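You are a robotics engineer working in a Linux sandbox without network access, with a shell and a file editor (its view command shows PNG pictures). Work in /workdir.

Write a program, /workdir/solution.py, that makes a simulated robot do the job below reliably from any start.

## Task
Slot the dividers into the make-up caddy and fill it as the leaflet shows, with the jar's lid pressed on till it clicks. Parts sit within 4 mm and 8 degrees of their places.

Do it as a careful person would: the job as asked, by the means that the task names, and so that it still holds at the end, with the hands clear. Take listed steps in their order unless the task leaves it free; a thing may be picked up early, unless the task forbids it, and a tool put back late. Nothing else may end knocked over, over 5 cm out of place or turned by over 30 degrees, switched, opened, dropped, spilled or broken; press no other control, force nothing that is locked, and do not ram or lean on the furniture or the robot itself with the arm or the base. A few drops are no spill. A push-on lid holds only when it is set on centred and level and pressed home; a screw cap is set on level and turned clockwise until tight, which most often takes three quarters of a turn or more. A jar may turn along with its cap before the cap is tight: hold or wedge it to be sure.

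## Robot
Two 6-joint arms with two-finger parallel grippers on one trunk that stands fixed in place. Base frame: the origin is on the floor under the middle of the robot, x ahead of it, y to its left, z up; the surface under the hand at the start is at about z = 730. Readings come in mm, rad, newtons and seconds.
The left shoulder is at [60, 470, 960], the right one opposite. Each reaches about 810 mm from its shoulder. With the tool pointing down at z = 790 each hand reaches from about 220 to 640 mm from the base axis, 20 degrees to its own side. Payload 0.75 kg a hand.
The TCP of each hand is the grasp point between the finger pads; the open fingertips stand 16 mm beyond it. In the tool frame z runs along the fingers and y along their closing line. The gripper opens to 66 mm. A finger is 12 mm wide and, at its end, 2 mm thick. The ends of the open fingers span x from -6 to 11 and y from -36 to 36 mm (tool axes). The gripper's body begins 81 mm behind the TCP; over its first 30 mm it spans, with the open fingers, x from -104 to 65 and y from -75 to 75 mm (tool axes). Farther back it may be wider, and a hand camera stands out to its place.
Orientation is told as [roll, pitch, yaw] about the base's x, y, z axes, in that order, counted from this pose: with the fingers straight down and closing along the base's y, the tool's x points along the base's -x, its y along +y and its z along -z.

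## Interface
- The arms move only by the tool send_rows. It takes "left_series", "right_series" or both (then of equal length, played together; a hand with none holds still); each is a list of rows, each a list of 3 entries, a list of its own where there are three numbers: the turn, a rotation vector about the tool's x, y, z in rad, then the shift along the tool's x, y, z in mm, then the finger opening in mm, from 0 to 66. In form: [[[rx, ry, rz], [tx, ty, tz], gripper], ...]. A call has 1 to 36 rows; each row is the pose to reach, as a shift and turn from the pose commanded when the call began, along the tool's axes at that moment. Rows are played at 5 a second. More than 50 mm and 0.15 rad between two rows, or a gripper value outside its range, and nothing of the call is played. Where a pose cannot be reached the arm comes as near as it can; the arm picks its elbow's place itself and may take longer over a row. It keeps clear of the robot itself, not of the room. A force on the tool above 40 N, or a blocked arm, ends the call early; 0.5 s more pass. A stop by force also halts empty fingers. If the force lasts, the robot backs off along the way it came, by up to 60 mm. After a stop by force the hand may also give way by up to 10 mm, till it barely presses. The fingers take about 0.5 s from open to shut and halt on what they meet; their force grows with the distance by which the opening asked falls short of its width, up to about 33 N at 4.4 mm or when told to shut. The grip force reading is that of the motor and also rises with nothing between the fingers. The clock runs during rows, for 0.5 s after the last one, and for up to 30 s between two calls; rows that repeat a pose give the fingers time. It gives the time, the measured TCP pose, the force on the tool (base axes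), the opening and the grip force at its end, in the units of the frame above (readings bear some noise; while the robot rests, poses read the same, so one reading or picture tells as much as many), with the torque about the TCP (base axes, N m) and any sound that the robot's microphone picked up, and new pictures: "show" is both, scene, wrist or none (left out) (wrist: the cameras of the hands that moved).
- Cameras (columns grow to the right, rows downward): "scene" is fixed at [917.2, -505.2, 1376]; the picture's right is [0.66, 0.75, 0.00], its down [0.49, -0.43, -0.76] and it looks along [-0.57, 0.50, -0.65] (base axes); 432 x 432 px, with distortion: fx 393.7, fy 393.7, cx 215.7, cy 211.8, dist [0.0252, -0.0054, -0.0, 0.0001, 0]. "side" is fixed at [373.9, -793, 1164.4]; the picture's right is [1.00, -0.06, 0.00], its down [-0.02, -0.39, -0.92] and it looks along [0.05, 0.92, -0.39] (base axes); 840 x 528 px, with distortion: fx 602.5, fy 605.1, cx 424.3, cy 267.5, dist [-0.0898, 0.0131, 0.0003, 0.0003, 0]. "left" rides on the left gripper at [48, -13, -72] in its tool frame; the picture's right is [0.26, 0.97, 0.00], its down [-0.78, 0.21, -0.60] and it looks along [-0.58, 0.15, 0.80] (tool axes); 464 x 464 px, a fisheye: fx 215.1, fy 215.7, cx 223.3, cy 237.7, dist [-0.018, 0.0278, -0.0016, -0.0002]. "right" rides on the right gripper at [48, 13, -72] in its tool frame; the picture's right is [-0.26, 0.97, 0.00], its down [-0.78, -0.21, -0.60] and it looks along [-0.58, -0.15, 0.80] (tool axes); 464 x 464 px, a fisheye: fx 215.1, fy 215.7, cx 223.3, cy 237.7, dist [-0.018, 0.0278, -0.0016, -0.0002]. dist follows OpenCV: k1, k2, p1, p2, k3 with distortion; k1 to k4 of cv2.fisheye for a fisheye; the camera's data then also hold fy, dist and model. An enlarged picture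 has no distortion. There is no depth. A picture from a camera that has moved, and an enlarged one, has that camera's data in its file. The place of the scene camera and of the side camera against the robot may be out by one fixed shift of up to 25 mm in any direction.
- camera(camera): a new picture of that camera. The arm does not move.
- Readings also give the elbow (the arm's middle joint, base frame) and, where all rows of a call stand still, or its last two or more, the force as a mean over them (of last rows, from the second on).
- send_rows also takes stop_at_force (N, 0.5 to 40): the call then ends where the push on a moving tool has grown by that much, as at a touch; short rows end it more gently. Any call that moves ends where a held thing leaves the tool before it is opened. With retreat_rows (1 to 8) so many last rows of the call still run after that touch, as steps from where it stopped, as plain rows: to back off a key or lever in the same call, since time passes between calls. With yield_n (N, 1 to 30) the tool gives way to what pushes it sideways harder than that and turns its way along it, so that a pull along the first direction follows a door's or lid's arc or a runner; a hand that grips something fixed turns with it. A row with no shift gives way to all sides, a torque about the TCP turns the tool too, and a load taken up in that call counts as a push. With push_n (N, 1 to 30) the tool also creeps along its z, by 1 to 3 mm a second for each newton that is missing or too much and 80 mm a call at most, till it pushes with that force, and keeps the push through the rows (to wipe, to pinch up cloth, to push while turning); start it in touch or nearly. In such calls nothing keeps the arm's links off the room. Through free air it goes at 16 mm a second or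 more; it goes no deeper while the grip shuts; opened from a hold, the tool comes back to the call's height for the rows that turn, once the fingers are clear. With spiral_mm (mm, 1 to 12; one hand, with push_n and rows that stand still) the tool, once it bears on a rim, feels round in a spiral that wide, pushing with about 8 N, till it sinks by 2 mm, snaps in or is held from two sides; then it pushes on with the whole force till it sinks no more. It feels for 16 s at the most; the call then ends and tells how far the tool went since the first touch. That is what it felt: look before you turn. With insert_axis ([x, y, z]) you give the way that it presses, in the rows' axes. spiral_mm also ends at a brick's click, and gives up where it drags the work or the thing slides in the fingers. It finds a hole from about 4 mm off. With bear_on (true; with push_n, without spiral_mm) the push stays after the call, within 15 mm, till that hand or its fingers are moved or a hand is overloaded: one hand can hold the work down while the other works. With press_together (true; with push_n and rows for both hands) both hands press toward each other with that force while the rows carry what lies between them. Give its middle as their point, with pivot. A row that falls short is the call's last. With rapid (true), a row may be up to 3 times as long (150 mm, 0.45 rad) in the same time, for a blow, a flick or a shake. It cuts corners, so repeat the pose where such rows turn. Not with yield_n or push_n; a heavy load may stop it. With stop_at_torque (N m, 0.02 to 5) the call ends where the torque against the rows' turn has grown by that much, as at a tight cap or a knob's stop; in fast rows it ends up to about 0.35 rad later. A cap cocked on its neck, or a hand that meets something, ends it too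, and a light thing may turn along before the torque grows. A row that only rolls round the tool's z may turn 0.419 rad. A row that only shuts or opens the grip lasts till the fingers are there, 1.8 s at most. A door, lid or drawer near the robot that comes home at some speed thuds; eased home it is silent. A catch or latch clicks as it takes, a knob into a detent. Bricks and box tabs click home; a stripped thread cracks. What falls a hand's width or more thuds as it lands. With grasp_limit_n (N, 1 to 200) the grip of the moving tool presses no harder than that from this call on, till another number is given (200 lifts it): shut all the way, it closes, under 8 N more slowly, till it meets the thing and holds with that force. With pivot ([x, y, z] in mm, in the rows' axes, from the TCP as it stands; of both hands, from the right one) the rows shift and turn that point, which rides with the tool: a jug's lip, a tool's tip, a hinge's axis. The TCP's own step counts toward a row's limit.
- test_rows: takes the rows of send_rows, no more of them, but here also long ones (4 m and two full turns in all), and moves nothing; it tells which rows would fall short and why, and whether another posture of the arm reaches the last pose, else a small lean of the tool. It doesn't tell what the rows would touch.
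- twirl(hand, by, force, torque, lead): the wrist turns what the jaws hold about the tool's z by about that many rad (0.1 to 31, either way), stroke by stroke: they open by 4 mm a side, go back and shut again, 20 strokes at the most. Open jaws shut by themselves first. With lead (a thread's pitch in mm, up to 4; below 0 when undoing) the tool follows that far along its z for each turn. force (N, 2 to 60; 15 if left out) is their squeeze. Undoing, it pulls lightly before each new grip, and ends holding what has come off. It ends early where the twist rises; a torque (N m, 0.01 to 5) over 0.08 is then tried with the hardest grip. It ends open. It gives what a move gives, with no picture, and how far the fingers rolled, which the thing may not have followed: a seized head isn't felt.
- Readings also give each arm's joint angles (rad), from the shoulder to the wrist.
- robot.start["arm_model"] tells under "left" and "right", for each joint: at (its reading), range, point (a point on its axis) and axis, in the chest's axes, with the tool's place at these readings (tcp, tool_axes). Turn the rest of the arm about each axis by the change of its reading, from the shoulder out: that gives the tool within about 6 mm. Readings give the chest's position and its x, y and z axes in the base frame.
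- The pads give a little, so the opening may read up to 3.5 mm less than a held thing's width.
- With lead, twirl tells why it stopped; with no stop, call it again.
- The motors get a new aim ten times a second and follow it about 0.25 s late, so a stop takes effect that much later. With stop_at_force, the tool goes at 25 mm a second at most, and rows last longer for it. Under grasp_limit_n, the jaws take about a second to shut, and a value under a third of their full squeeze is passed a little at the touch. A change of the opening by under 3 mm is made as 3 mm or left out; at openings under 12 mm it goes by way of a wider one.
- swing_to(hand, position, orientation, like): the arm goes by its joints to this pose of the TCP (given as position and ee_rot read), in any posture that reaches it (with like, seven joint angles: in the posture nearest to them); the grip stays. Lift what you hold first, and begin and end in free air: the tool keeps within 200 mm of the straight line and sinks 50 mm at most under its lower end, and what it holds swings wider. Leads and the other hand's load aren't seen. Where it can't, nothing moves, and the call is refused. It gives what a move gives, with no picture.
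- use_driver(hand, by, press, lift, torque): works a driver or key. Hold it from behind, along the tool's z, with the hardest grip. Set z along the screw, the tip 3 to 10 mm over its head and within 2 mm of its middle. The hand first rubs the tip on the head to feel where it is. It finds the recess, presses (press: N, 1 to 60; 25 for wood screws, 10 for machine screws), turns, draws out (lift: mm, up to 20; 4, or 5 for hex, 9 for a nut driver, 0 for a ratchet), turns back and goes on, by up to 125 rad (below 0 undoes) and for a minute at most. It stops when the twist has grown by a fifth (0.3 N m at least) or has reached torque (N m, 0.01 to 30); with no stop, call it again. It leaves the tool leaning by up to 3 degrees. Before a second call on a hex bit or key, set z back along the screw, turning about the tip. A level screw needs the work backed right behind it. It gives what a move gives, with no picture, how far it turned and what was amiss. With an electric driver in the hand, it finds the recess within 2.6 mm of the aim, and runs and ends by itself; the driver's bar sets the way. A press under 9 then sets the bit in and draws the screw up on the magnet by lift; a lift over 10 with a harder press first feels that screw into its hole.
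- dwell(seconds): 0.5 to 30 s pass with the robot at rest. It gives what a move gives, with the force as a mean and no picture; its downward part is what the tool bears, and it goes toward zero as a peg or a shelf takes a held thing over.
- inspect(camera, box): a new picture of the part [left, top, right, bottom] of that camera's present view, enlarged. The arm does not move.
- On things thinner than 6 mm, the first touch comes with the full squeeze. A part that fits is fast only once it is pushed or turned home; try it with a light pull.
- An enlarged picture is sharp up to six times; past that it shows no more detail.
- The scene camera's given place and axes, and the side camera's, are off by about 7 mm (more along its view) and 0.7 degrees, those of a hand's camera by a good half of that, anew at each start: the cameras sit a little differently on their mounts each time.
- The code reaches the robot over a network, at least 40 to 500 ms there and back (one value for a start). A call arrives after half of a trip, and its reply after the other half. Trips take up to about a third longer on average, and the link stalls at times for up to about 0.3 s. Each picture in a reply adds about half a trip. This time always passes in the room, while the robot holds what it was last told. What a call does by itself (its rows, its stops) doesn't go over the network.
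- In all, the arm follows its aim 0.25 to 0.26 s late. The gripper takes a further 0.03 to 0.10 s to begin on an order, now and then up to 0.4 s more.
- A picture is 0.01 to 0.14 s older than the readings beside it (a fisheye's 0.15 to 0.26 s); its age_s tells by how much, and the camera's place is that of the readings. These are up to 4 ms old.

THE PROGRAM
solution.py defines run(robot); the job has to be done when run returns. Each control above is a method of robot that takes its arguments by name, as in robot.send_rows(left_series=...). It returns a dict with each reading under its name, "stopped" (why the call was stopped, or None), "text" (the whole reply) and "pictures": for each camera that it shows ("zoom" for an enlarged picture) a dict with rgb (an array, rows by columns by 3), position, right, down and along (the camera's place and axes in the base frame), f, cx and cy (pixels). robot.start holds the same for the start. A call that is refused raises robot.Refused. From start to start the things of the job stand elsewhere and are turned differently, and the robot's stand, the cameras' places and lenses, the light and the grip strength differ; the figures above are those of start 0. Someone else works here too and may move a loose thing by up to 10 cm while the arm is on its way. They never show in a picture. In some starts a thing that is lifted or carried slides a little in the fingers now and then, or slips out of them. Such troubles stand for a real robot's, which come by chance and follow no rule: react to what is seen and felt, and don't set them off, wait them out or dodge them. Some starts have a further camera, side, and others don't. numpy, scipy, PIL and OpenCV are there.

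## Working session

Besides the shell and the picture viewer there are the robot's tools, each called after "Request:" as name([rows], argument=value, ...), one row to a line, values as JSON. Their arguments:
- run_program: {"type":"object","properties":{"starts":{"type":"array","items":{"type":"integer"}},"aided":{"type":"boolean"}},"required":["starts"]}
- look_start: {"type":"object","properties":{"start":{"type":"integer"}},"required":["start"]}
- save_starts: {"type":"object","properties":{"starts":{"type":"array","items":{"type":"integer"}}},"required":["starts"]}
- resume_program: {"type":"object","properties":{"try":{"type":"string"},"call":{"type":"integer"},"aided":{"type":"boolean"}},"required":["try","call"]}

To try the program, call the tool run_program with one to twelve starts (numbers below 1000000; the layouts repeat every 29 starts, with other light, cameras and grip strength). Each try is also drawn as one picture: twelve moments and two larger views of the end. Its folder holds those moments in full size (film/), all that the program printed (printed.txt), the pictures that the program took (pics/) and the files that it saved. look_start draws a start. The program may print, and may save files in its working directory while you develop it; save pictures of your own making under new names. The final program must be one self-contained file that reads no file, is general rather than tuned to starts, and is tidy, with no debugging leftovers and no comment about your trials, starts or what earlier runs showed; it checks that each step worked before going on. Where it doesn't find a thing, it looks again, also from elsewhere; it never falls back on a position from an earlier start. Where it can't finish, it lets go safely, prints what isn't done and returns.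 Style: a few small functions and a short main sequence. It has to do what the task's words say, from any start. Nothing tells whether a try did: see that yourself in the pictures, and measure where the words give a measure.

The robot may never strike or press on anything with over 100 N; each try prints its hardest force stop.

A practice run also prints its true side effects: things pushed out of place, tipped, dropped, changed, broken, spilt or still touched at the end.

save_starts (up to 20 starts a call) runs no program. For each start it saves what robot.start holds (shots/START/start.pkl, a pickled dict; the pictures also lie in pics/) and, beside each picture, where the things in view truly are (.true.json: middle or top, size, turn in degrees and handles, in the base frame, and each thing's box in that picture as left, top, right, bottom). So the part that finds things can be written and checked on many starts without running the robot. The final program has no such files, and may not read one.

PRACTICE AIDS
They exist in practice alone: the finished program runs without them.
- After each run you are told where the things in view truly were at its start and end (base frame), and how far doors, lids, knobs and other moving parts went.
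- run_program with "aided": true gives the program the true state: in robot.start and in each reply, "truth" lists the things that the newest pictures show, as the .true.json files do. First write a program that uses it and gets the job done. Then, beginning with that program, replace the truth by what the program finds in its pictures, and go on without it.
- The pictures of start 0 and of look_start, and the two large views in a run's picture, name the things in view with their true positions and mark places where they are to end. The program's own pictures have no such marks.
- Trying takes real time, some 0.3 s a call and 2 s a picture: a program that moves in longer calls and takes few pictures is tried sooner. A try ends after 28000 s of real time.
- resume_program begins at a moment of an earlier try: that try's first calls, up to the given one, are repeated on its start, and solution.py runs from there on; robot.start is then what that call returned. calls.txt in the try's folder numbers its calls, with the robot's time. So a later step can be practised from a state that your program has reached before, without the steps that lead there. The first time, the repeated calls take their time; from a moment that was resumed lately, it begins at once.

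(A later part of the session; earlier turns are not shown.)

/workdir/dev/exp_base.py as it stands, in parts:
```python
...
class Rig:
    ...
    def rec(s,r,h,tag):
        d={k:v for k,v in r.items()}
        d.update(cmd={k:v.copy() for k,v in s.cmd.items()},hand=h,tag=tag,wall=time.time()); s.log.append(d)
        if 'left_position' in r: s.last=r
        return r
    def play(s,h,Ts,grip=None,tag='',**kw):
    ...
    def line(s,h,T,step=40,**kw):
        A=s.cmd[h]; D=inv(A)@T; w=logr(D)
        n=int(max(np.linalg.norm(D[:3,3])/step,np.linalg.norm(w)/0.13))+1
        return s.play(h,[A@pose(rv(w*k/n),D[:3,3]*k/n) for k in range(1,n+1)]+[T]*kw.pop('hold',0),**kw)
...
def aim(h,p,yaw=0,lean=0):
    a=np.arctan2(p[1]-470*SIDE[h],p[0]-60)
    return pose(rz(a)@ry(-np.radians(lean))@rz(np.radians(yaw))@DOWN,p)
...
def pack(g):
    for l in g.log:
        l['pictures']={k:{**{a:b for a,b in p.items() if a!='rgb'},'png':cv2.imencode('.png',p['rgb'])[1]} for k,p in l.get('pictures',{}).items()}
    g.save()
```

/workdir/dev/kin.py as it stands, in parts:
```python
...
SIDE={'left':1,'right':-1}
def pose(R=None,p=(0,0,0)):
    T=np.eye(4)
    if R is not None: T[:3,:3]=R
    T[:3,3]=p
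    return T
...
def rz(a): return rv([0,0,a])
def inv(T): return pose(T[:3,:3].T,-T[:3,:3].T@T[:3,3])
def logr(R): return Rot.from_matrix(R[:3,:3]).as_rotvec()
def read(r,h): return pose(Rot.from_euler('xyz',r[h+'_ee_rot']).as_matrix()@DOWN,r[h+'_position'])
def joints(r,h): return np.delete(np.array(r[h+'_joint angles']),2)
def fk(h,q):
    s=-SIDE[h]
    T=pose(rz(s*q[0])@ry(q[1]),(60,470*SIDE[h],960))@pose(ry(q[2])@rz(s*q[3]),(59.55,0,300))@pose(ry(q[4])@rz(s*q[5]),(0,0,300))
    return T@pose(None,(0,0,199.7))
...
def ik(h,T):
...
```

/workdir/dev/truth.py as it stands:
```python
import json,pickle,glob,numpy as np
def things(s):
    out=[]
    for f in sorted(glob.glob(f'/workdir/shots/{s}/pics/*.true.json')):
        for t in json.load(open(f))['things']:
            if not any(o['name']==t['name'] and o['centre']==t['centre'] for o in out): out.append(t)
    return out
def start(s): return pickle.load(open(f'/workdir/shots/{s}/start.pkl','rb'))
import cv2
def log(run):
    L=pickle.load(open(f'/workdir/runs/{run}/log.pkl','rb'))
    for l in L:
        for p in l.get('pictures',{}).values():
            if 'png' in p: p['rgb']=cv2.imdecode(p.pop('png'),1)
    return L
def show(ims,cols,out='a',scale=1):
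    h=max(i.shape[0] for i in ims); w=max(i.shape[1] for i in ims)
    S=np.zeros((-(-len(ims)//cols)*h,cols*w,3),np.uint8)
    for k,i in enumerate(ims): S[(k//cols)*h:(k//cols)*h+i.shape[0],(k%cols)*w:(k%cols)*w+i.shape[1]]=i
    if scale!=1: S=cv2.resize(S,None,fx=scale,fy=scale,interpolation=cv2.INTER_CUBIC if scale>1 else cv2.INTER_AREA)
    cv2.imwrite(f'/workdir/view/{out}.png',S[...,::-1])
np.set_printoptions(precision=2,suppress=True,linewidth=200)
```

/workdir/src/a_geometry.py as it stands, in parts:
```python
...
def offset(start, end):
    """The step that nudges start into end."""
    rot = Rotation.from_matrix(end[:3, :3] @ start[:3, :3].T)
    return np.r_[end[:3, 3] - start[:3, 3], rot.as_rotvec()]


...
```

View /workdir/view/a.png

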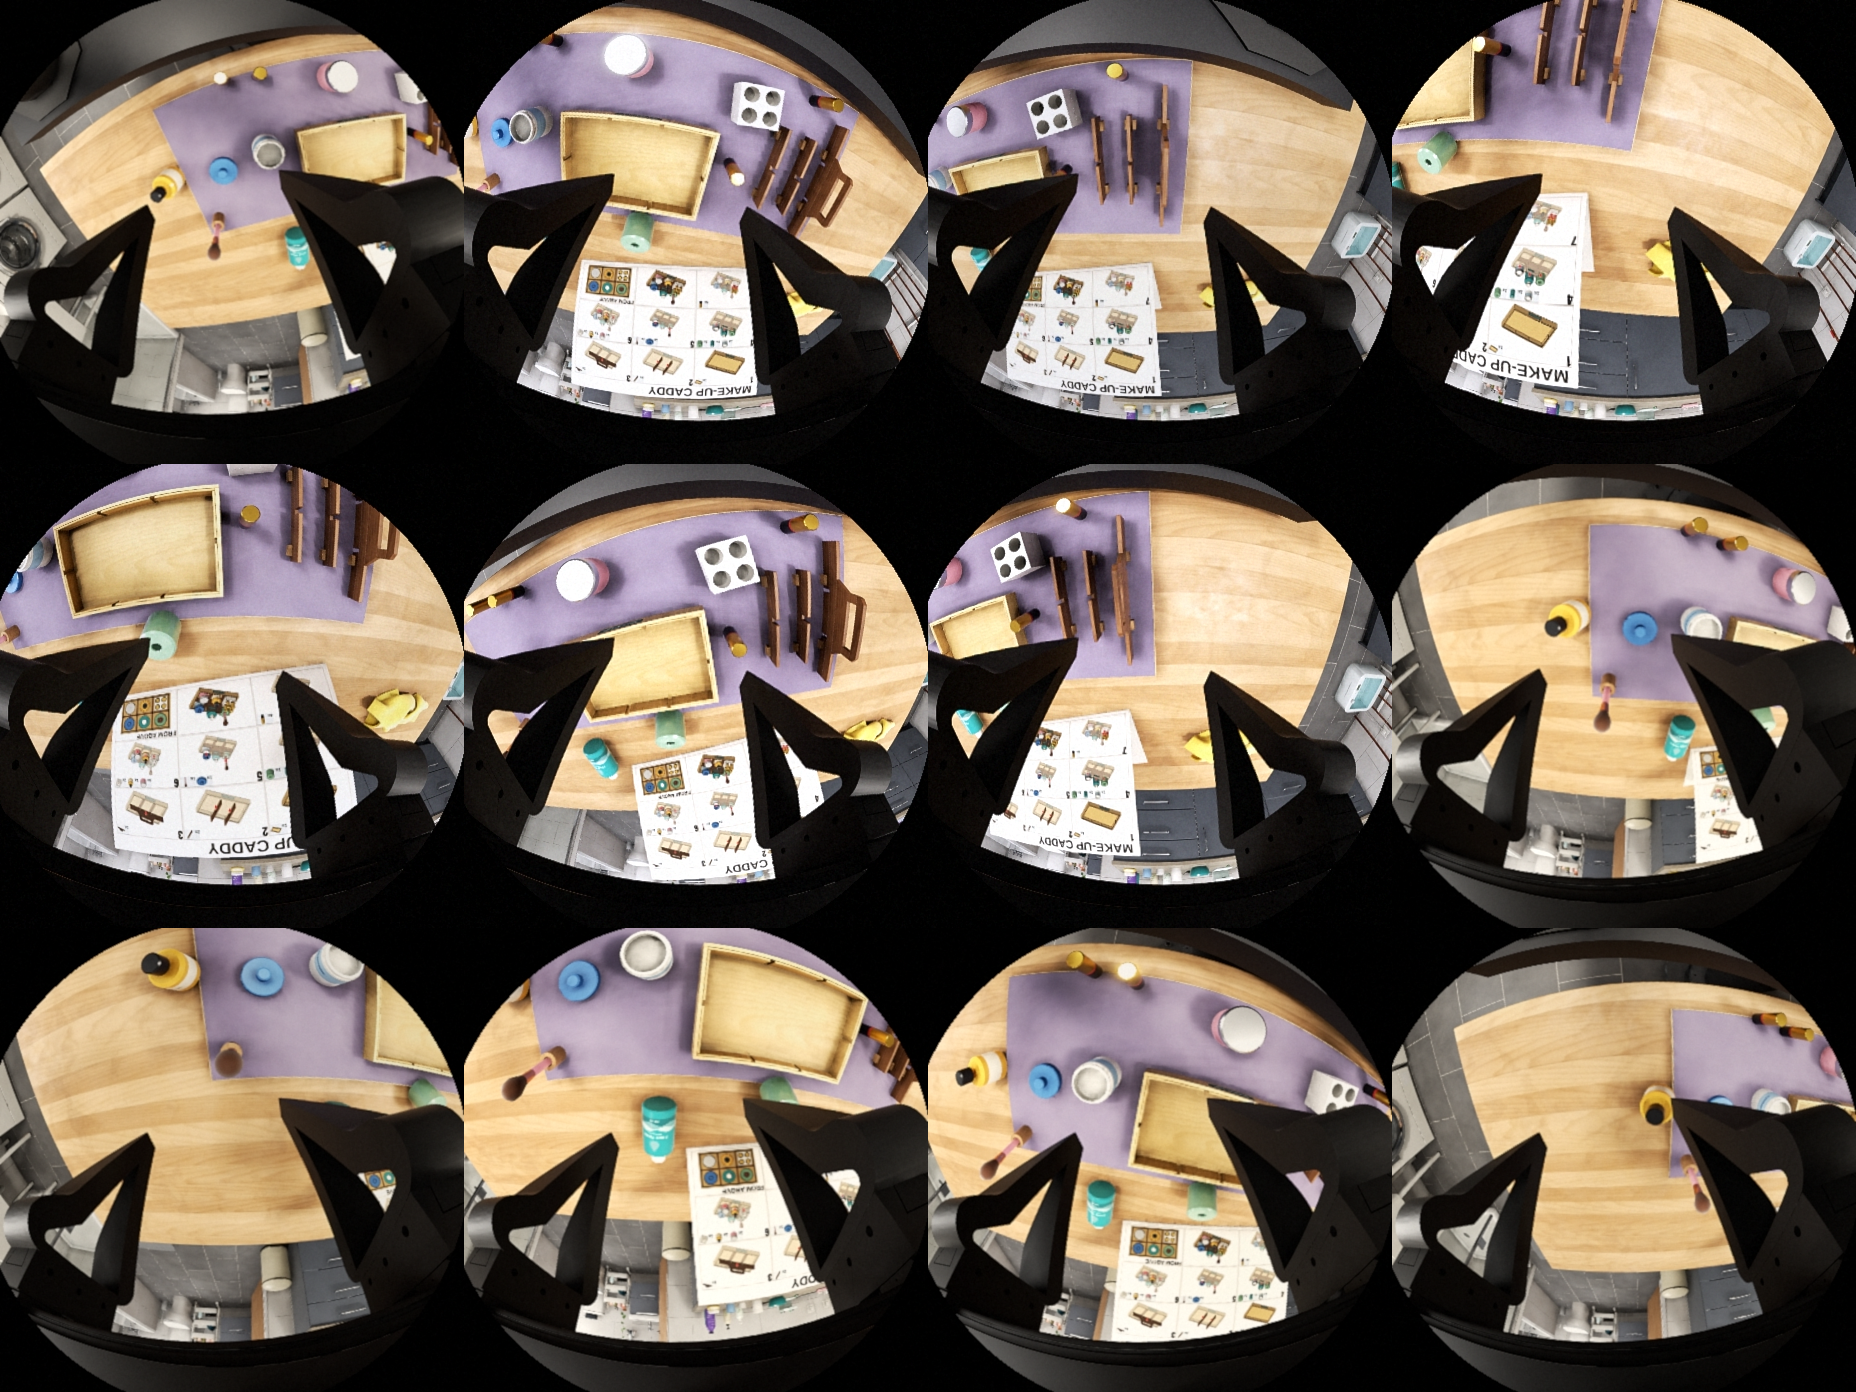

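View /workdir/start0/pics/000_side.png

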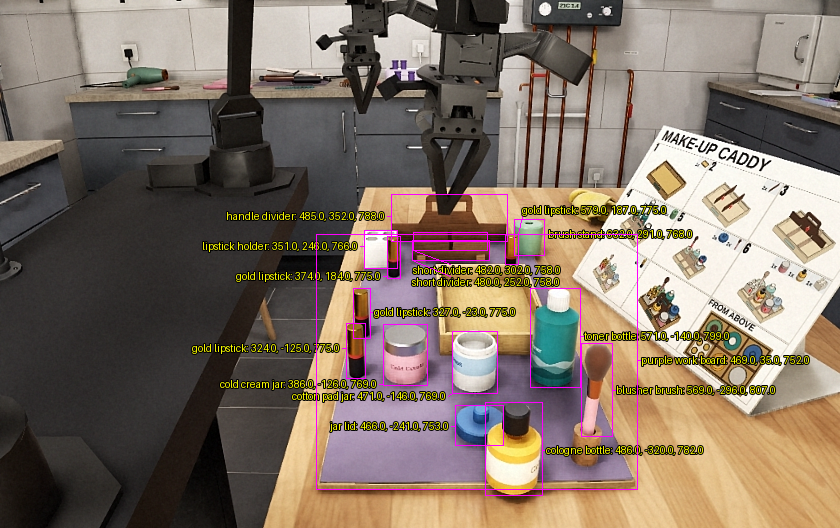

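```bash
cd /workdir/dev && cat > t11.py <<'E'
from lab import *
import kin
D=[]
for s in (3,4,7,9,12,16,18,19,20,21,24,27):
    L=pickle.load(open(f'/workdir/runs/007_start{s}/log.pkl','rb'))
    for h in kin.SIDE:
        prev=kin.joints(L[0],h)
        for l in L[1:]:
            q=kin.joints(l,h)
            if l['hand']==h:
                qc=kin.ik(h,l['cmd'][h]); qr=kin.ik(h,kin.read(l,h))
                if qc is not None: D.append((s,h,l['tag'],q,qc-q,q-prev,qr-q))
            prev=q
pickle.dump(D,open('lag.pkl','wb'))
for d in D[:34]: print(d[0],d[1][0],d[2].ljust(4),d[3].round(2),(d[4]*1e3).round(0).astype(int),(d[5]*1e3).round().astype(int))
print(np.std([d[6] for d in D],0)*1e3,np.mean([d[6] for d in D],0)*1e3)
print(L[3]['text'])
E
python t11.py
```

```text
3 l      [ 0.25 -0.23  2.    0.01  1.38 -0.  ] [  3 -14   1 -12   5   3] [-660 -560  685   12 -131 -914]
3 l pose [ 0.52 -0.3   2.06  0.01  1.38  0.3 ] [ 15  -8  -3 -14   7  16] [276 -64  56   0   3 315]
3 l pose [0.2  0.18 1.6  0.02 1.36 0.14] [  7   9  -5 -16   0  12] [-320  483 -466    2  -24 -160]
3 l pose [0.62 0.53 1.05 0.01 1.55 0.36] [ 5 14 -8 -7  4  3] [ 414  349 -545   -9  190  215]
3 l pose [0.93 0.23 1.57 0.   1.37 0.52] [  4 -22   6  -2  -7   5] [ 316 -305  515   -5 -178  155]
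3 l lag  [0.46 0.11 1.7  0.01 1.35 0.18] [ -2 -17  -4  -7   7  -1] [-469 -117  128    5  -19 -339]
3 l lag  [ 0.49  0.11  1.78  0.01  1.24 -0.  ] [ 8 15  6 -9 -7  3] [  29    3   83    2 -114 -179]
3 l lag  [0.47 0.59 0.92 0.01 1.62 0.17] [  2  17 -20  -9  11   9] [ -23  480 -858    0  383  169]
3 l lag  [0.49 0.6  1.02 0.01 1.51 0.  ] [  6   9  14 -10 -15  -2] [  25    9   99    1 -107 -164]
3 l lag  [0.48 0.6  1.   0.01 1.03 0.17] [  0   7  -6 -10 -13   7] [ -18    0  -21    0 -483  166]
3 l lag  [0.5  0.62 1.08 0.01 0.91 0.  ] [  4   4  18  -9 -17  -3] [  20   18   84   -1 -119 -165]
3 l lag  [0.48 0.63 0.87 0.   1.46 0.17] [-2  9 -5 -5  2  6] [ -21    8 -213   -4  553  166]
3 l lag  [ 0.49  0.63  0.99  0.01  1.34 -0.  ] [  8   8   9 -10  -9   2] [  17   -1  122    5 -124 -171]
3 l lag  [0.47 0.04 1.87 0.02 0.73 0.16] [  1 -23   8 -19  -8  14] [ -26 -582  875    9 -609  163]
3 l lag  [ 0.5   0.06  1.95  0.01  0.6  -0.  ] [  4  15   4 -10  -8   5] [  30   11   85   -9 -132 -166]
3 l pose [ 0.25 -0.24  2.01  0.02  1.37 -0.01] [  6 -11  -2 -17  10   7] [-248 -293   56    7  775   -2]
3 r      [ 0.25 -0.23  2.    0.01  1.39 -0.01] [  8 -16   3 -12  -4  10] [-621 -290  557    9 -261 -874]
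3 r pose [ 0.63 -0.01  1.75  0.    1.4   0.26] [ 4 10 -8 -5  1  6] [ 383  224 -257   -5   17  269]
3 r pose [0.4  0.56 1.02 0.01 1.57 0.15] [ 0 -2  7 -9 -9  0] [-226  570 -731    4  168 -109]
3 r pose [0.75 0.66 0.84 0.   1.46 0.32] [ 2  6  0 -3 -6 -1] [ 346  103 -175   -6 -106  175]
3 r pose [ 0.99  0.5   1.17 -0.    1.5   0.44] [  4 -34   9   3   1   0] [ 243 -162  325   -6   36  122]
3 r lag  [ 0.54  0.12  1.68  0.    1.36 -0.17] [ -4 -29  12  -3  -5  -4] [-447 -379  513    6 -136 -616]
3 r lag  [ 0.5   0.12  1.78  0.01  1.24 -0.01] [-1  8  7 -7 -7 10] [ -42   -2   98    4 -126  161]
3 r lag  [ 0.53  0.61  0.9   0.    1.64 -0.17] [ 2  4 -2 -5 -4 -2] [  26  486 -875   -2  398 -163]
3 r lag  [ 0.5   0.61  1.01  0.01  1.52 -0.01] [ -1   0  22  -7 -19   7] [ -26    5  109    2 -118  166]
3 r lag  [ 0.52  0.61  0.99  0.    1.03 -0.17] [ 4  0  4 -3 -9 -2] [  19   -2  -23   -4 -491 -166]
3 r lag  [ 0.5   0.62  1.08  0.01  0.91 -0.01] [ -1   4  16  -9 -15  12] [ -19   11   96    6 -117  161]
3 r lag  [ 0.52  0.64  0.86  0.01  1.47 -0.17] [ 3  0  5 -7 -4 -4] [  23   17 -225   -2  561 -159]
3 r lag  [ 0.5   0.64  0.98  0.    1.35 -0.01] [  1  -6  23  -5 -20   9] [ -25    4  118   -2 -119  162]
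3 r lag  [ 0.53  0.05  1.86  0.    0.73 -0.17] [  4 -27  10  -3  -8  -2] [  30 -592  887   -2 -620 -164]
3 r lag  [ 0.5   0.06  1.95  0.01  0.6  -0.02] [ -1  13   7 -10  -8  16] [ -28    9   84    7 -132  157]
3 r pose [ 0.25 -0.23  2.    0.01  1.38 -0.01] [  4 -19   3 -12   3   9] [-251 -287   54    2  782    7]
4 l      [ 0.26 -0.23  2.    0.    1.39  0.  ] [ -1 -18   5  -3  -4   0] [-312 -181  457    1 -272 -567]
4 l pose [ 0.02 -0.13  1.89  0.01  1.38  0.02] [  3  12 -16  -7   3  12] [-235  100 -111    4   -2   27]
[0.7  0.88 1.31 0.97 1.21 1.18] [ 0.06 -0.23  0.52  0.   -1.04  0.77]
time_s: 5.6
left_position: [305.6, 340.9, 1009.0]
left_ee_rot: [-0.01, 0.01, -0.224]
left_force: [8.0, -2.6, 3.8]
left_mean force: [8.53, -3.75, 2.57]
left_ft_torque: [0.11, 0.2, -0.05]
left_opening: 66.1
left_gripper_force: 0.0
left_joint angles: [0.475, -0.246, 0.0, 2.007, 0.012, 1.389, 0.248]
left_elbow: [46.1, 476.9, 1265.1]
right_position: [327.4, -398.1, 1006.7]
right_ee_rot: [0.007, 0.007, 0.255]
right_force: [8.3, 3.1, 3.0]
right_mean force: [7.61, 2.58, 2.85]
right_ft_torque: [-0.1, 0.16, -0.01]
right_opening: 66.1
right_gripper_force: 0.0
right_joint angles: [0.257, -0.248, 0.0, 2.016, 0.007, 1.381, 0.0]
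right_elbow: [44.9, -474.0, 1264.7]
left joints allow a turn about the tool's z of: [3.316, -2.793]
chest position: [0.1, -0.1, 960.1]
chest axes: [[1.0, 0.0, 0.0], [0.0, 1.0, 0.0], [0.0, 0.0, 1.0]]
```

```bash
cd /workdir/dev && cat exp2.py && cat > t12.py <<'E'
from lab import *
import kin
L=pickle.load(open(f'/workdir/runs/006_start8/log.pkl','rb'))
prev=None
for l in L:
    if 'left_position' not in l or l['hand'] not in kin.SIDE: continue
    h=l['hand']; q=kin.joints(l,h); qc=kin.ik(h,l['cmd'][h]); qr=kin.ik(h,kin.read(l,h))
    if prev is not None and qc is not None and h=='left': print(h[0],l['tag'][:8].ljust(8),((qc-prev[0])*1e3).round().astype(int),((qr-prev[1])*1e3).round(1),((qc-qr)*1e3).round().astype(int))
    prev=qc,qr
print({k:v for k,v in L[0]['pictures']['left'].items() if k not in('rgb','png')})
E
python t12.py | tail -75
```

```text
def run(robot):
    g=Rig(robot); tr={}
    for t in robot.start['truth']: tr.setdefault(t['name'],np.array(t['centre']))
    first=abs(robot.start['left_position'][0]-329.9)<0.05
    for h in SIDE: g.line(h,aim(h,(330,SIDE[h]*380,1000)))
    if first:
        def look(h,p,yaw,lean,targets):
            g.line(h,aim(h,p,yaw,lean),show='wrist',tag='pose',hold=3)
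            for n,P,rad in targets: zoom(g,h,np.array(P,float),rad,n)
        N=lambda n,r:(n,tr[n],r)
        look('left',(380,240,900),0,0,[N('lipstick holder',55),N('short divider',80)])
        look('left',(610,290,900),0,0,[N('brush stand',45)])
        look('left',(485,500,900),-90,0,[N('handle divider',125)])
        look('left',(470,90,900),0,10,[('tray',(520,150,770),45),('tray',(445,75,770),45),('tray',(514,33,756),125),('leaf',(750,30,800),250)])
        g.line('left',aim('left',(330,380,1000)))
        look('right',(480,-150,920),0,0,[N('cotton pad jar',45),N('jar lid',45),N('toner bottle',70),('tray',(508,-85,770),45)])
        look('right',(430,-330,920),0,15,[N('blusher brush',80),N('cologne bottle',55)])
        for a in range(-165,166,15):
            T=aim('right',(400,-150,900),a,0)
            g.line('right',T,hold=2,tag='roll')
            zoom(g,'side',T[:3,3]+(0,0,90),135,'hull')
    else:
        h='left'; T=aim(h,(480,60,900),20,25); q0=ik(h,T)
        g.line(h,T,hold=2,tag='c')
        amp=np.array([.002,.007,.005,.005,.003,.003])
        for k in list(range(1,9))+list(range(7,-9,-1))+list(range(-7,3)):
            g.play(h,[fk(h,q0+amp*k*np.array([1,1,-1,1,1,1]))],tag='step')
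        g.rec(robot.dwell(seconds=3),h,'dwell')
        for rep in range(3):
            g.line(h,pose(None,(0,0,40))@T); g.line(h,T,tag='rep',step=10)
        for k in range(1,8): g.line(h,pose(None,(0,0,-5*k))@T,tag='down')
        for n in (6,10,14):
            for sg in (1,-1):
                g.play(h,[fk(h,q0+sg*amp*5*(1-k/n)*(-1)**k*np.array([1,1,-1,1,1,1])) for k in range(n+1) for _ in range(2)],tag='dither')
    pack(g)
    print(g.log[0]['wall'],g.log[-1]['wall'])
l c        [ 452  818 -722    0 -533  349] [ 450.8  785.8 -718.6    0.1 -502.9  341. ] [ -2  14  -7  -5 -14   3]
l step     [ 2  7 -5  5  3  3] [ 3.1  4.5 -0.6 -4.4 -2.8 16.1] [ -3  16 -12   4  -8 -10]
l step     [ 2  7 -5  5  3  3] [  0.6  12.  -11.6   5.2  -0.3   0.1] [-2 11 -5  4 -5 -7]
l step     [ 2  7 -5  5  3  3] [ 0.3  7.2 -4.   2.8  2.8  2.2] [ 0 11 -6  6 -5 -7]
l step     [ 2  7 -5  5  3  3] [ 2.7  5.3 -1.7  4.5 -2.3  0.9] [-1 13 -9  7  0 -4]
l step     [ 2  7 -5  5  3  3] [ -0.1  14.1 -16.3  15.2  10.1   0.2] [ 2  6  2 -4 -7 -2]
l step     [ 2  7 -5  5  3  3] [ 1.2  0.7 -0.9  0.2 -1.9 -0.4] [ 2 12 -2  1 -2  2]
l step     [ 2  7 -5  5  3  3] [ 0.8  8.1 -0.3  5.   3.2  0.3] [ 4 11 -7  1 -2  4]
l step     [ 2  7 -5  5  3  3] [ 1.   4.2  0.7  6.9 -0.  -0.7] [  5  14 -12  -1   1   8]
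l step     [-2 -7  5 -5 -3 -3] [ 0.3  0.5 -1.6  2.5 -0.1  0.5] [ 2  6 -6 -8 -2  5]
l step     [-2 -7  5 -5 -3 -3] [ -0.   -0.2  -0.6 -12.4   0.8   3.9] [ 0 -1  0 -1 -6 -2]
l step     [-2 -7  5 -5 -3 -3] [-0.5 -0.2  0.4  1.5 -0.1 -9. ] [-1 -7  4 -7 -8  4]
l step     [-2 -7  5 -5 -3 -3] [-0.7  0.8 -0.1 -8.  -4.5 -3. ] [ -3 -15   9  -4  -7   4]
l step     [-2 -7  5 -5 -3 -3] [-0.6 -0.8  2.1 -2.  -0.9  2.6] [ -4 -21  12  -7  -9  -2]
l step     [-2 -7  5 -5 -3 -3] [-3.8  0.4 16.1 -3.6 -8.6 -6. ] [ -2 -29   1  -9  -3   1]
l step     [-2 -7  5 -5 -3 -3] [-1.3 -5.1  3.4 -7.6 -4.2  1.8] [ -3 -31   3  -6  -2  -4]
l step     [-2 -7  5 -5 -3 -3] [-2.4 -5.9  6.3 -6.3 -1.6 -4. ] [ -2 -32   2  -5  -4  -3]
l step     [-2 -7  5 -5 -3 -3] [-0.5 -5.2 -0.  -6.2 -2.1 -0.3] [ -4 -33   7  -3  -4  -5]
l step     [-2 -7  5 -5 -3 -3] [ -3.3  -4.5   0.3   0.3  -0.7 -10.6] [ -3 -36  11  -9  -7   2]
l step     [-2 -7  5 -5 -3 -3] [-2.6 -6.4  0.9 -1.6  0.6 -5.8] [ -2 -37  15 -12 -10   5]
l step     [-2 -7  5 -5 -3 -3] [-1.  -9.1  6.2 -3.9 -0.9 -1.7] [ -3 -34  14 -13 -13   4]
l step     [-2 -7  5 -5 -3 -3] [ -0.6  -6.8   5.8 -12.8  -4.   -1.1] [ -4 -35  13  -5 -12   2]
l step     [-2 -7  5 -5 -3 -3] [-2.3 -3.9 -0.3 -2.2  0.1 -3.1] [ -4 -38  19  -8 -15   2]
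l step     [-2 -7  5 -5 -3 -3] [ -1.  -12.4  15.6  -6.5 -12.9   1.4] [ -5 -32   8  -7  -5  -2]
l step     [-2 -7  5 -5 -3 -3] [-1.9 -4.1  1.4 -5.  -1.   1. ] [ -5 -35  12  -7  -7  -6]
l step     [ 2  7 -5  5  3  3] [-0.5 -2.5  2.7 -3.6 -0.8 -3.5] [ -3 -26   4   2  -3   0]
l step     [ 2  7 -5  5  3  3] [-0.4  0.9 -2.2  4.7  3.1  6.7] [  0 -20   1   2  -3  -4]
l step     [ 2  7 -5  5  3  3] [ 0.8 -0.1  0.6  6.6 -0.7  0.9] [  1 -13  -4   0   1  -2]
l step     [ 2  7 -5  5  3  3] [ 2.4  0.3 -5.3  3.6  6.2  4.5] [ 0 -6 -4  2 -3 -3]
l step     [ 2  7 -5  5  3  3] [-0.2 -0.8 -5.2  8.4  3.1 -0.7] [ 3  2 -4 -2 -3  1]
l step     [ 2  7 -5  5  3  3] [ 1.9  1.  -5.1  4.8  2.5 -0.8] [ 3  8 -4 -1 -2  4]
l step     [ 2  7 -5  5  3  3] [ 1.2  7.2 -6.2  5.2  1.1  1.7] [ 4  8 -3 -2  0  6]
l step     [ 2  7 -5  5  3  3] [  1.9   8.2 -11.4   9.7   9.4   4.8] [ 4  7  4 -6 -7  4]
l step     [ 2  7 -5  5  3  3] [ 2.8  5.7 -1.1 -0.7  0.7  2. ] [ 3  8  0 -1 -4  5]
l step     [ 2  7 -5  5  3  3] [ 1.6  6.4  1.4  7.9 -1.7 -2.7] [ 3  8 -7 -4  0 11]
l dwell    [0 0 0 0 0 0] [ 0.5  1.3 -1.6 -0.9  1.1  3.1] [ 3  7 -5 -3 -1  7]
l          [ -4 -53 -60 -10 103  -6] [  0.3 -12.5 -57.8  -1.9  99.2  -1.9] [ -2 -33  -8 -11   3   3]
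l rep      [   0   39   70    0 -109    0] [ -1.1  -0.1  53.3  -1.8 -95.5  -0.2] [  0   6   9  -9 -10   4]
l          [  0 -39 -70   0 109   0] [ -0.  -10.9 -37.2  -2.3  89.9  -0.6] [  0 -22 -24  -7   9   4]
l rep      [   0   39   70    0 -109    0] [ -0.1   6.5  40.9  -0.8 -95.7   1.3] [ 0 10  6 -6 -5  3]
l          [  0 -39 -70   0 109   0] [ -0.1  -0.3 -49.9   0.9  98.5  -1.6] [  0 -29 -15  -7   6   4]
l rep      [   0   39   70    0 -109    0] [ -0.6  -0.3  47.3   0.7 -92.2  -1.4] [  0  11   8  -7 -11   6]
l down     [  0   6   7   0 -13   0] [  0.9   5.7   6.5  -3.  -15.    4.1] [-1 11  9 -4 -9  2]
l down     [  0   6   7   0 -13   0] [ -0.9   7.    3.6   3.2 -11.3  -3. ] [  0  10  12  -8 -11   5]
l down     [  0   6   7   0 -13   0] [  0.3   8.    5.2  -0.1 -13.2   0.2] [  0   8  14  -8 -10   4]
l down     [  0   6   6   0 -13   0] [  0.4   7.1   4.9  -2.4 -13.5   1.7] [  0   8  15  -5 -10   3]
l down     [  0   7   6   0 -13   0] [ -0.1   5.1   7.6  -0.3 -10.5   0.5] [  0   9  13  -5 -12   2]
l down     [  0   7   6   0 -12   0] [ -0.2   7.7   4.5   1.6 -12.5  -1.4] [  0   8  14  -6 -12   4]
l down     [  0   7   5   0 -12   0] [  0.4   6.5   7.6  -1.5 -13.7   1.4] [  0   9  12  -5 -10   2]
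l dither   [  0 -45 -44   0  89   0] [  0.8 -29.3 -29.7  -3.1  82.6   1. ] [-1 -7 -2 -2 -4  1]
l dither   [0 0 0 0 0 0] [ 1.5  4.7 -3.7  0.4  5.2  7.6] [ -3 -12   2  -2  -9  -6]
l dither   [0 0 0 0 0 0] [-4.3 -2.6  5.1  0.3 -9.  -7. ] [ 2 -9 -4 -2  0  1]
l dither   [0 0 0 0 0 0] [ 4.8  1.7 -9.7  0.6  5.4  1. ] [ -3 -11   6  -3  -5   0]
l dither   [0 0 0 0 0 0] [-4.   4.3  3.5 -1.7  2.2  1.7] [  1 -15   3  -1  -8  -2]
l dither   [0 0 0 0 0 0] [ 1.8 -9.2  4.4 -3.4 -6.4  4.2] [-1 -6 -2  2 -1 -6]
{'position': array([ 288.9,   98.6, 1111.5]), 'right': array([-0.26,  0.97,  0.01]), 'down': array([0.78, 0.2 , 0.59]), 'along': array([ 0.57,  0.16, -0.8 ]), 'f': 215.1, 'cx': 223.3, 'cy': 237.7, 'fy': 215.7, 'dist': array([-0.02,  0.03, -0.  , -0.  ]), 'model': 'fisheye', 'age_s': 0.193}
```

```bash
cd /workdir/dev && cat > t12.py <<'E'
from lab import *
import kin
L=pickle.load(open(f'/workdir/runs/006_start8/log.pkl','rb'))
for l in L[-45:-18]:
    h='left'; q=kin.joints(l,h); qc=kin.ik(h,l['cmd'][h])
    print(l['tag'],(q*1e3).round().astype(int),((qc-q)*1e3).round().astype(int),l['left_position'],(np.array(l['left_ee_rot'])*1e3).round().astype(int),(offset(kin.fk(h,q),kin.read(l,h))*[1,1,1,1e3,1e3,1e3]).round(1))
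for l in L[-45:-35]:
    h='right'; q=kin.joints(l,h); print((q*1e3).round().astype(int),l['right_position'],(np.array(l['right_ee_rot'])*1e3).round().astype(int),l['right_force'])
E
python t12.py
```

```text
step [ 785  639 1264   31  840  368] [ 0 -1 -1 -1 -6 -1] [472.7, 51.1, 884.0] [-180 -360 -367] [ 0.1 -0.1  0.5 -1.1 -0.7  1.1]
step [ 785  639 1264   31  840  360] [-2 -8  4 -6 -9  4] [472.7, 51.2, 884.0] [-178 -361 -375] [ 0.1 -0.   0.5 -1.8  0.   1.2]
step [ 784  639 1264   24  836  358] [ -3 -15   9  -4  -8   3] [474.4, 51.8, 883.9] [-171 -368 -382] [ 0.1 -0.1  0.1 -0.7 -0.8 -0.3]
step [ 784  639 1265   23  836  358] [ -5 -22  13  -8 -11   0] [474.6, 52.5, 883.7] [-170 -368 -380] [ 0.4  0.3  0.3 -1.2 -1.2  2.3]
step [ 780  639 1283   17  826  354] [ -3 -29   0  -7  -4   1] [474.4, 56.6, 878.3] [-161 -363 -386] [ 0.3 -0.2  0.6 -2.3 -0.2  1.1]
step [ 778  634 1286   12  820  354] [ -3 -31   2  -7  -1  -2] [475.9, 57.8, 880.4] [-157 -371 -387] [-0.   0.1  0.4  0.4  0.   1.1]
step [ 777  628 1292    5  820  351] [ -4 -32   1  -5  -4  -2] [476.8, 60.2, 881.7] [-150 -375 -393] [ 0.6  0.5  0.4 -0.6 -0.7  1.8]
step [ 777  621 1292   -2  819  351] [ -6 -32   6  -3  -6  -5] [478.2, 60.5, 884.9] [-147 -384 -396] [ 0.8  0.5 -0.6 -0.6  0.2  2.3]
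step [ 771  618 1292    0  819  339] [ -2 -36  11 -10  -9   4] [479.8, 61.6, 887.5] [-145 -390 -403] [-0.  -0.5  0.3 -1.2 -1.8  0.4]
step [ 770  611 1295   -2  817  333] [ -3 -36  13 -13 -10   7] [481.1, 62.8, 890.9] [-143 -396 -407] [ 0.7  0.1  0.5 -0.8 -0.8  2.3]
step [ 768  602 1300   -7  817  332] [ -3 -34  13 -13 -13   5] [481.2, 64.3, 894.0] [-140 -401 -410] [ 0.  -0.3  0.1 -1.2 -0.   1. ]
step [ 768  595 1306  -21  813  333] [ -5 -34  12  -4 -12   1] [482.4, 66.2, 896.2] [-129 -410 -419] [ 0.2 -0.2  0.1 -1.3  0.2  0. ]
step [ 764  592 1306  -21  813  328] [ -3 -38  17  -9 -15   3] [483.8, 67.2, 898.6] [-127 -415 -421] [-0.2 -0.8  0.7 -1.2 -1.6 -0.6]
step [ 764  578 1321  -26  799  328] [ -5 -31   7  -9  -4   0] [483.9, 69.1, 901.2] [-125 -426 -422] [ 0.   0.1 -0.5  1.6  0.2  1.1]
step [ 763  576 1321  -31  799  328] [ -6 -36  12  -9  -7  -3] [485.2, 70.4, 903.2] [-122 -431 -422] [ 0.3  0.5  0.3  0.  -0.8  3. ]
step [ 763  572 1323  -37  801  328] [ -4 -25   5   2  -6   0] [485.4, 71.3, 903.7] [-117 -433 -428] [ 0.4  0.3 -0.6 -0.8 -0.5  0.9]
step [ 763  572 1323  -33  801  335] [ -2 -18   0   3  -3  -4] [485.1, 71.0, 903.7] [-124 -429 -417] [ 0.5  0.4 -0.6  0.1  1.2  1.4]
step [ 763  572 1323  -24  801  335] [  0 -11  -5  -1   0  -1] [484.1, 70.0, 903.6] [-131 -427 -412] [ 0.4  0.4 -0.7  1.3 -0.3  0.6]
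step [ 764  572 1318  -21  806  339] [ 1 -4 -5  1 -2 -2] [483.0, 68.4, 904.8] [-136 -424 -407] [-0.3 -0.2 -0.9  1.6  1.2 -0.1]
step [ 764  572 1312  -12  810  339] [ 3  3 -4 -3 -3  1] [482.9, 67.0, 906.9] [-145 -424 -401] [-0.2 -0.  -0.7  1.6 -0.1 -0.7]
step [ 766  574 1307   -9  813  339] [ 3  8 -4 -1 -3  4] [482.3, 65.1, 908.0] [-150 -424 -400] [-0.2 -0.3  0.  -0.6 -0.3 -0.7]
step [ 768  581 1302   -3  815  339] [ 3  8 -4 -2 -2  7] [482.1, 63.3, 906.0] [-155 -420 -396] [ 0.5 -0.2  0.4 -1.9 -1.7  1.4]
step [ 768  590 1288    7  824  342] [ 5  6  5 -7 -8  7] [481.0, 60.8, 904.6] [-164 -410 -387] [-0.8 -0.4 -0.1 -0.7  0.3  1.1]
step [ 771  595 1288    7  824  346] [ 4  8  0 -2 -5  6] [479.8, 59.8, 901.6] [-162 -405 -389] [-0.5 -0.4 -0.2  0.7 -0.5 -0.8]
step [ 775  602 1288   12  824  346] [ 2  8 -5 -2 -2  9] [478.0, 58.6, 897.5] [-166 -397 -389] [ 0.1  0.3 -0.2 -1.2 -0.   0.1]
dwell [ 775  602 1288   14  824  346] [ 2  8 -5 -4 -2  9] [478.0, 58.4, 897.2] [-166 -396 -387] [ 0.3  0.3 -0.5  0.5 -0.4  1.5]
 [ 775  590 1229   12  925  344] [ -2 -33  -6 -12   0   5] [476.5, 59.8, 917.8] [-152 -370 -396] [ 0.2  0.2 -0.5 -0.2 -1.2  1.4]
[ 319 -208 2023    5 1335    2] [331.2, -378.8, 993.6] [  5   7 318] [8.8, 3.4, 2.5]
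[ 319 -208 2023    5 1335    2] [331.2, -378.8, 993.6] [  5   7 318] [8.8, 3.5, 3.0]
[ 319 -208 2023    5 1335    2] [331.2, -378.8, 993.6] [  5   7 318] [8.5, 2.8, 3.2]
[ 319 -208 2023    5 1335    2] [331.2, -378.8, 993.6] [  5   7 318] [8.8, 2.3, 3.5]
[ 319 -208 2023    5 1335    2] [331.2, -378.8, 993.6] [  5   7 318] [8.6, 3.9, 2.8]
[ 319 -208 2023    5 1335    2] [331.2, -378.8, 993.6] [  5   7 318] [8.6, 2.9, 2.3]
[ 319 -208 2023    5 1335    2] [331.1, -378.8, 993.6] [  5   7 318] [8.7, 3.6, 2.0]
[ 319 -208 2023    5 1335    2] [331.1, -378.8, 993.6] [  5   7 318] [9.9, 3.2, 2.4]
[ 319 -208 2023    5 1335    2] [331.1, -378.8, 993.6] [  5   7 318] [8.4, 3.6, 2.8]
[ 319 -208 2023    5 1335    2] [331.1, -378.8, 993.6] [  5   7 318] [9.1, 5.2, 2.3]
```

```bash
cd /workdir/dev && cat >> kin.py <<'E'
def jac(h,q):
    T=fk(h,q); J=[]
    for k in range(6):
        U=fk(h,q+1e-5*np.eye(6)[k]); J.append(np.r_[(U[:3,3]-T[:3,3])/1e3,logr(U[:3,:3]@T[:3,:3].T)]/1e-5)
    return np.array(J).T
def torques(l,h): return jac(h,joints(l,h)).T@np.r_[l.get(h+'_mean force',l[h+'_force']),l[h+'_ft_torque']]
E
cat > t13.py <<'E'
from lab import *
import kin
for run in ['006_start8','006_start17','005_start0','007_start3','007_start4','007_start7']:
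  L=pickle.load(open(f'/workdir/runs/{run}/log.pkl','rb'))
  for h in kin.SIDE:
    E=[];Tq=[];G=[]
    for l in L:
        if 'left_position' not in l or l['hand']!=h: continue
        q=kin.joints(l,h); qc=kin.ik(h,l['cmd'][h])
        if qc is None or abs(qc-q).max()>.08: continue
        E.append((qc-q)*1e3); Tq.append(kin.torques(l,h)); G.append(kin.jac(h,q)[2])
    E=np.array(E);Tq=np.array(Tq);G=np.array(G)
    if len(E)<10: continue
    out=[]
    for k in range(6):
        A=np.c_[Tq[:,k],np.ones(len(E))]; c=np.linalg.lstsq(A,E[:,k],rcond=None)[0]
        out.append(f'{c[0]:.1f},{c[1]:.1f}: {E[:,k].std():.1f}>{(E[:,k]-A@c).std():.1f}')
    print(run,h[0],len(E),' | '.join(out))
E
python t13.py
```

```text
006_start8 l 56 -2.6,-0.5: 2.8>2.7 | -4.1,-6.5: 17.8>16.9 | -2.6,2.5: 8.6>5.5 | -21.9,-4.3: 4.5>3.7 | 0.9,-6.2: 4.7>4.5 | -2.1,1.9: 4.4>4.4
006_start17 l 56 -2.0,1.3: 2.1>2.0 | -2.4,-6.3: 17.5>17.1 | -2.8,1.8: 9.1>4.3 | -15.1,-9.3: 3.4>2.9 | 1.6,-4.5: 4.8>3.9 | -27.8,5.7: 3.5>3.1
005_start0 l 29 -7.2,0.9: 2.6>2.1 | 7.1,-7.5: 16.8>16.2 | -1.8,0.0: 7.5>5.0 | -32.7,-3.4: 7.2>6.8 | -0.1,-2.6: 5.8>5.8 | -58.2,2.5: 6.9>6.5
005_start0 r 29 -9.7,-1.2: 2.9>1.7 | 13.4,-16.2: 17.5>11.1 | -1.6,0.7: 8.3>5.7 | -24.8,7.3: 6.6>6.3 | -0.0,-1.2: 4.9>4.9 | -23.9,-4.4: 6.5>6.4
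007_start3 l 16 -5.0,4.0: 4.2>4.1 | -0.3,0.8: 13.6>13.6 | -2.4,0.4: 9.0>6.6 | -12.6,-10.7: 4.3>4.1 | -0.0,-2.4: 8.8>8.8 | -62.1,5.3: 5.2>5.0
007_start3 r 16 4.1,1.5: 2.8>2.7 | -0.2,-5.5: 14.4>14.4 | -1.3,7.0: 7.9>6.8 | -6.5,-5.9: 3.8>3.7 | -0.0,-7.1: 6.3>6.3 | -132.8,3.2: 6.2>4.2
007_start4 l 16 -2.4,1.7: 3.0>2.8 | 0.7,-1.6: 14.1>14.0 | -3.0,1.8: 11.9>7.1 | -5.6,-3.1: 3.6>3.6 | 1.9,-6.0: 8.1>7.1 | -75.2,3.5: 5.0>4.7
007_start4 r 16 -5.5,2.1: 3.5>3.1 | -1.0,-1.2: 17.0>16.9 | -2.1,4.9: 11.4>9.2 | -15.8,-9.6: 5.9>5.5 | -0.1,-2.5: 8.5>8.5 | -93.6,4.7: 7.2>6.8
007_start7 l 16 -5.7,3.8: 3.0>2.7 | 0.1,0.1: 16.7>16.7 | -2.8,-0.4: 11.1>7.7 | -9.6,-12.6: 3.8>3.7 | -0.3,-1.2: 10.3>10.2 | -61.7,5.8: 5.6>5.4
007_start7 r 16 -8.1,1.8: 3.8>3.3 | 1.4,-3.4: 14.8>14.6 | -2.3,2.3: 10.0>5.9 | 8.8,-9.2: 3.7>3.5 | 0.1,-3.1: 8.0>8.0 | -181.2,1.7: 8.0>5.1
```

```bash
cd /workdir/dev && cat > exp4.py <<'E'
def both(g,qs,tag):
    kw={}
    for h in SIDE:
        kw[h+'_series']=[[logr(D).tolist(),D[:3,3].tolist(),g.grip[h]] for D in (inv(g.cmd[h])@fk(h,q) for q in qs)]
    r=g.robot.send_rows(**kw)
    for h in SIDE: g.cmd[h]=fk(h,qs[-1])
    g.rec(r,'both',tag)
def run(robot):
    g=Rig(robot)
    t=[t for t in robot.start['truth'] if t['name'] in ('caddy tray','purple work board')][0]
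    B=pose(rz(np.radians(t['yaw'])),(*t['centre'][:2],740))@pose(None,(0,-45*(t['name']=='caddy tray'),0))
    first=abs(robot.start['left_position'][0]-329.9)<0.05 and abs(robot.start['right_force'][0]+.8)<.05
    for h in SIDE: g.line(h,aim(h,(330,SIDE[h]*400,1010)))
    if abs(t['yaw']+93)<2:
        h='right'; P=(B@[290,-110,0,1])[:3]
        at=lambda z: aim(h,P+(0,0,z+16),0,10)
        def sync(tag):
            g.cmd[h]=read(g.last,h); g.play(h,[g.cmd[h]]*2,tag=tag+'zero')
            g.line(h,at(70),tag=tag+'up'); g.line(h,at(30),step=5,tag=tag+'ref',hold=1)
        g.line(h,at(150),grip=0); g.line(h,at(70)); g.line(h,at(30),step=5,tag='ref',hold=1)
        for z in range(24,-60,-4):
            r=g.line(h,at(z),step=3,tag='plain',hold=2,show='wrist' if z%8==0 else 'none')
            if r['stopped']: break
        sync('a')
        g.line(h,at(-40),step=5,tag='saf',stop_at_force=5); sync('b')
        g.line(h,at(-40),step=2,tag='saf',stop_at_force=3); sync('c')
        g.play(h,[g.cmd[h]]*20,tag='push',push_n=10); sync('d')
        g.play(h,[g.cmd[h]]*20,tag='push',push_n=28); sync('e')
        g.play(h,[g.cmd[h]]*10,tag='spiral',push_n=5,spiral_mm=3); sync('f')
        g.line(h,at(150))
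    else:
        q=ik('left',aim('left',(560,150,950),0,25))
        for h in SIDE: g.line(h,fk(h,q))
        d=np.array([1,1,-1,1,1,1])*1e-3
        for n in (1,3,8):
            for step in (2,5,12):
                for rep in (1,-1):
                    both(g,[q+rep*d*10*k for k in range(1,8)],'pre'); q=q+rep*d*70
                    for i in range(7):
                        both(g,[q+rep*d*step*k/n for k in range(1,n+1)],f'{n},{step},{rep}'); q=q+rep*d*step
    pack(g)
E
cat kin.py exp_base.py exp4.py > ../solution.py
```

```text
(no output)
```

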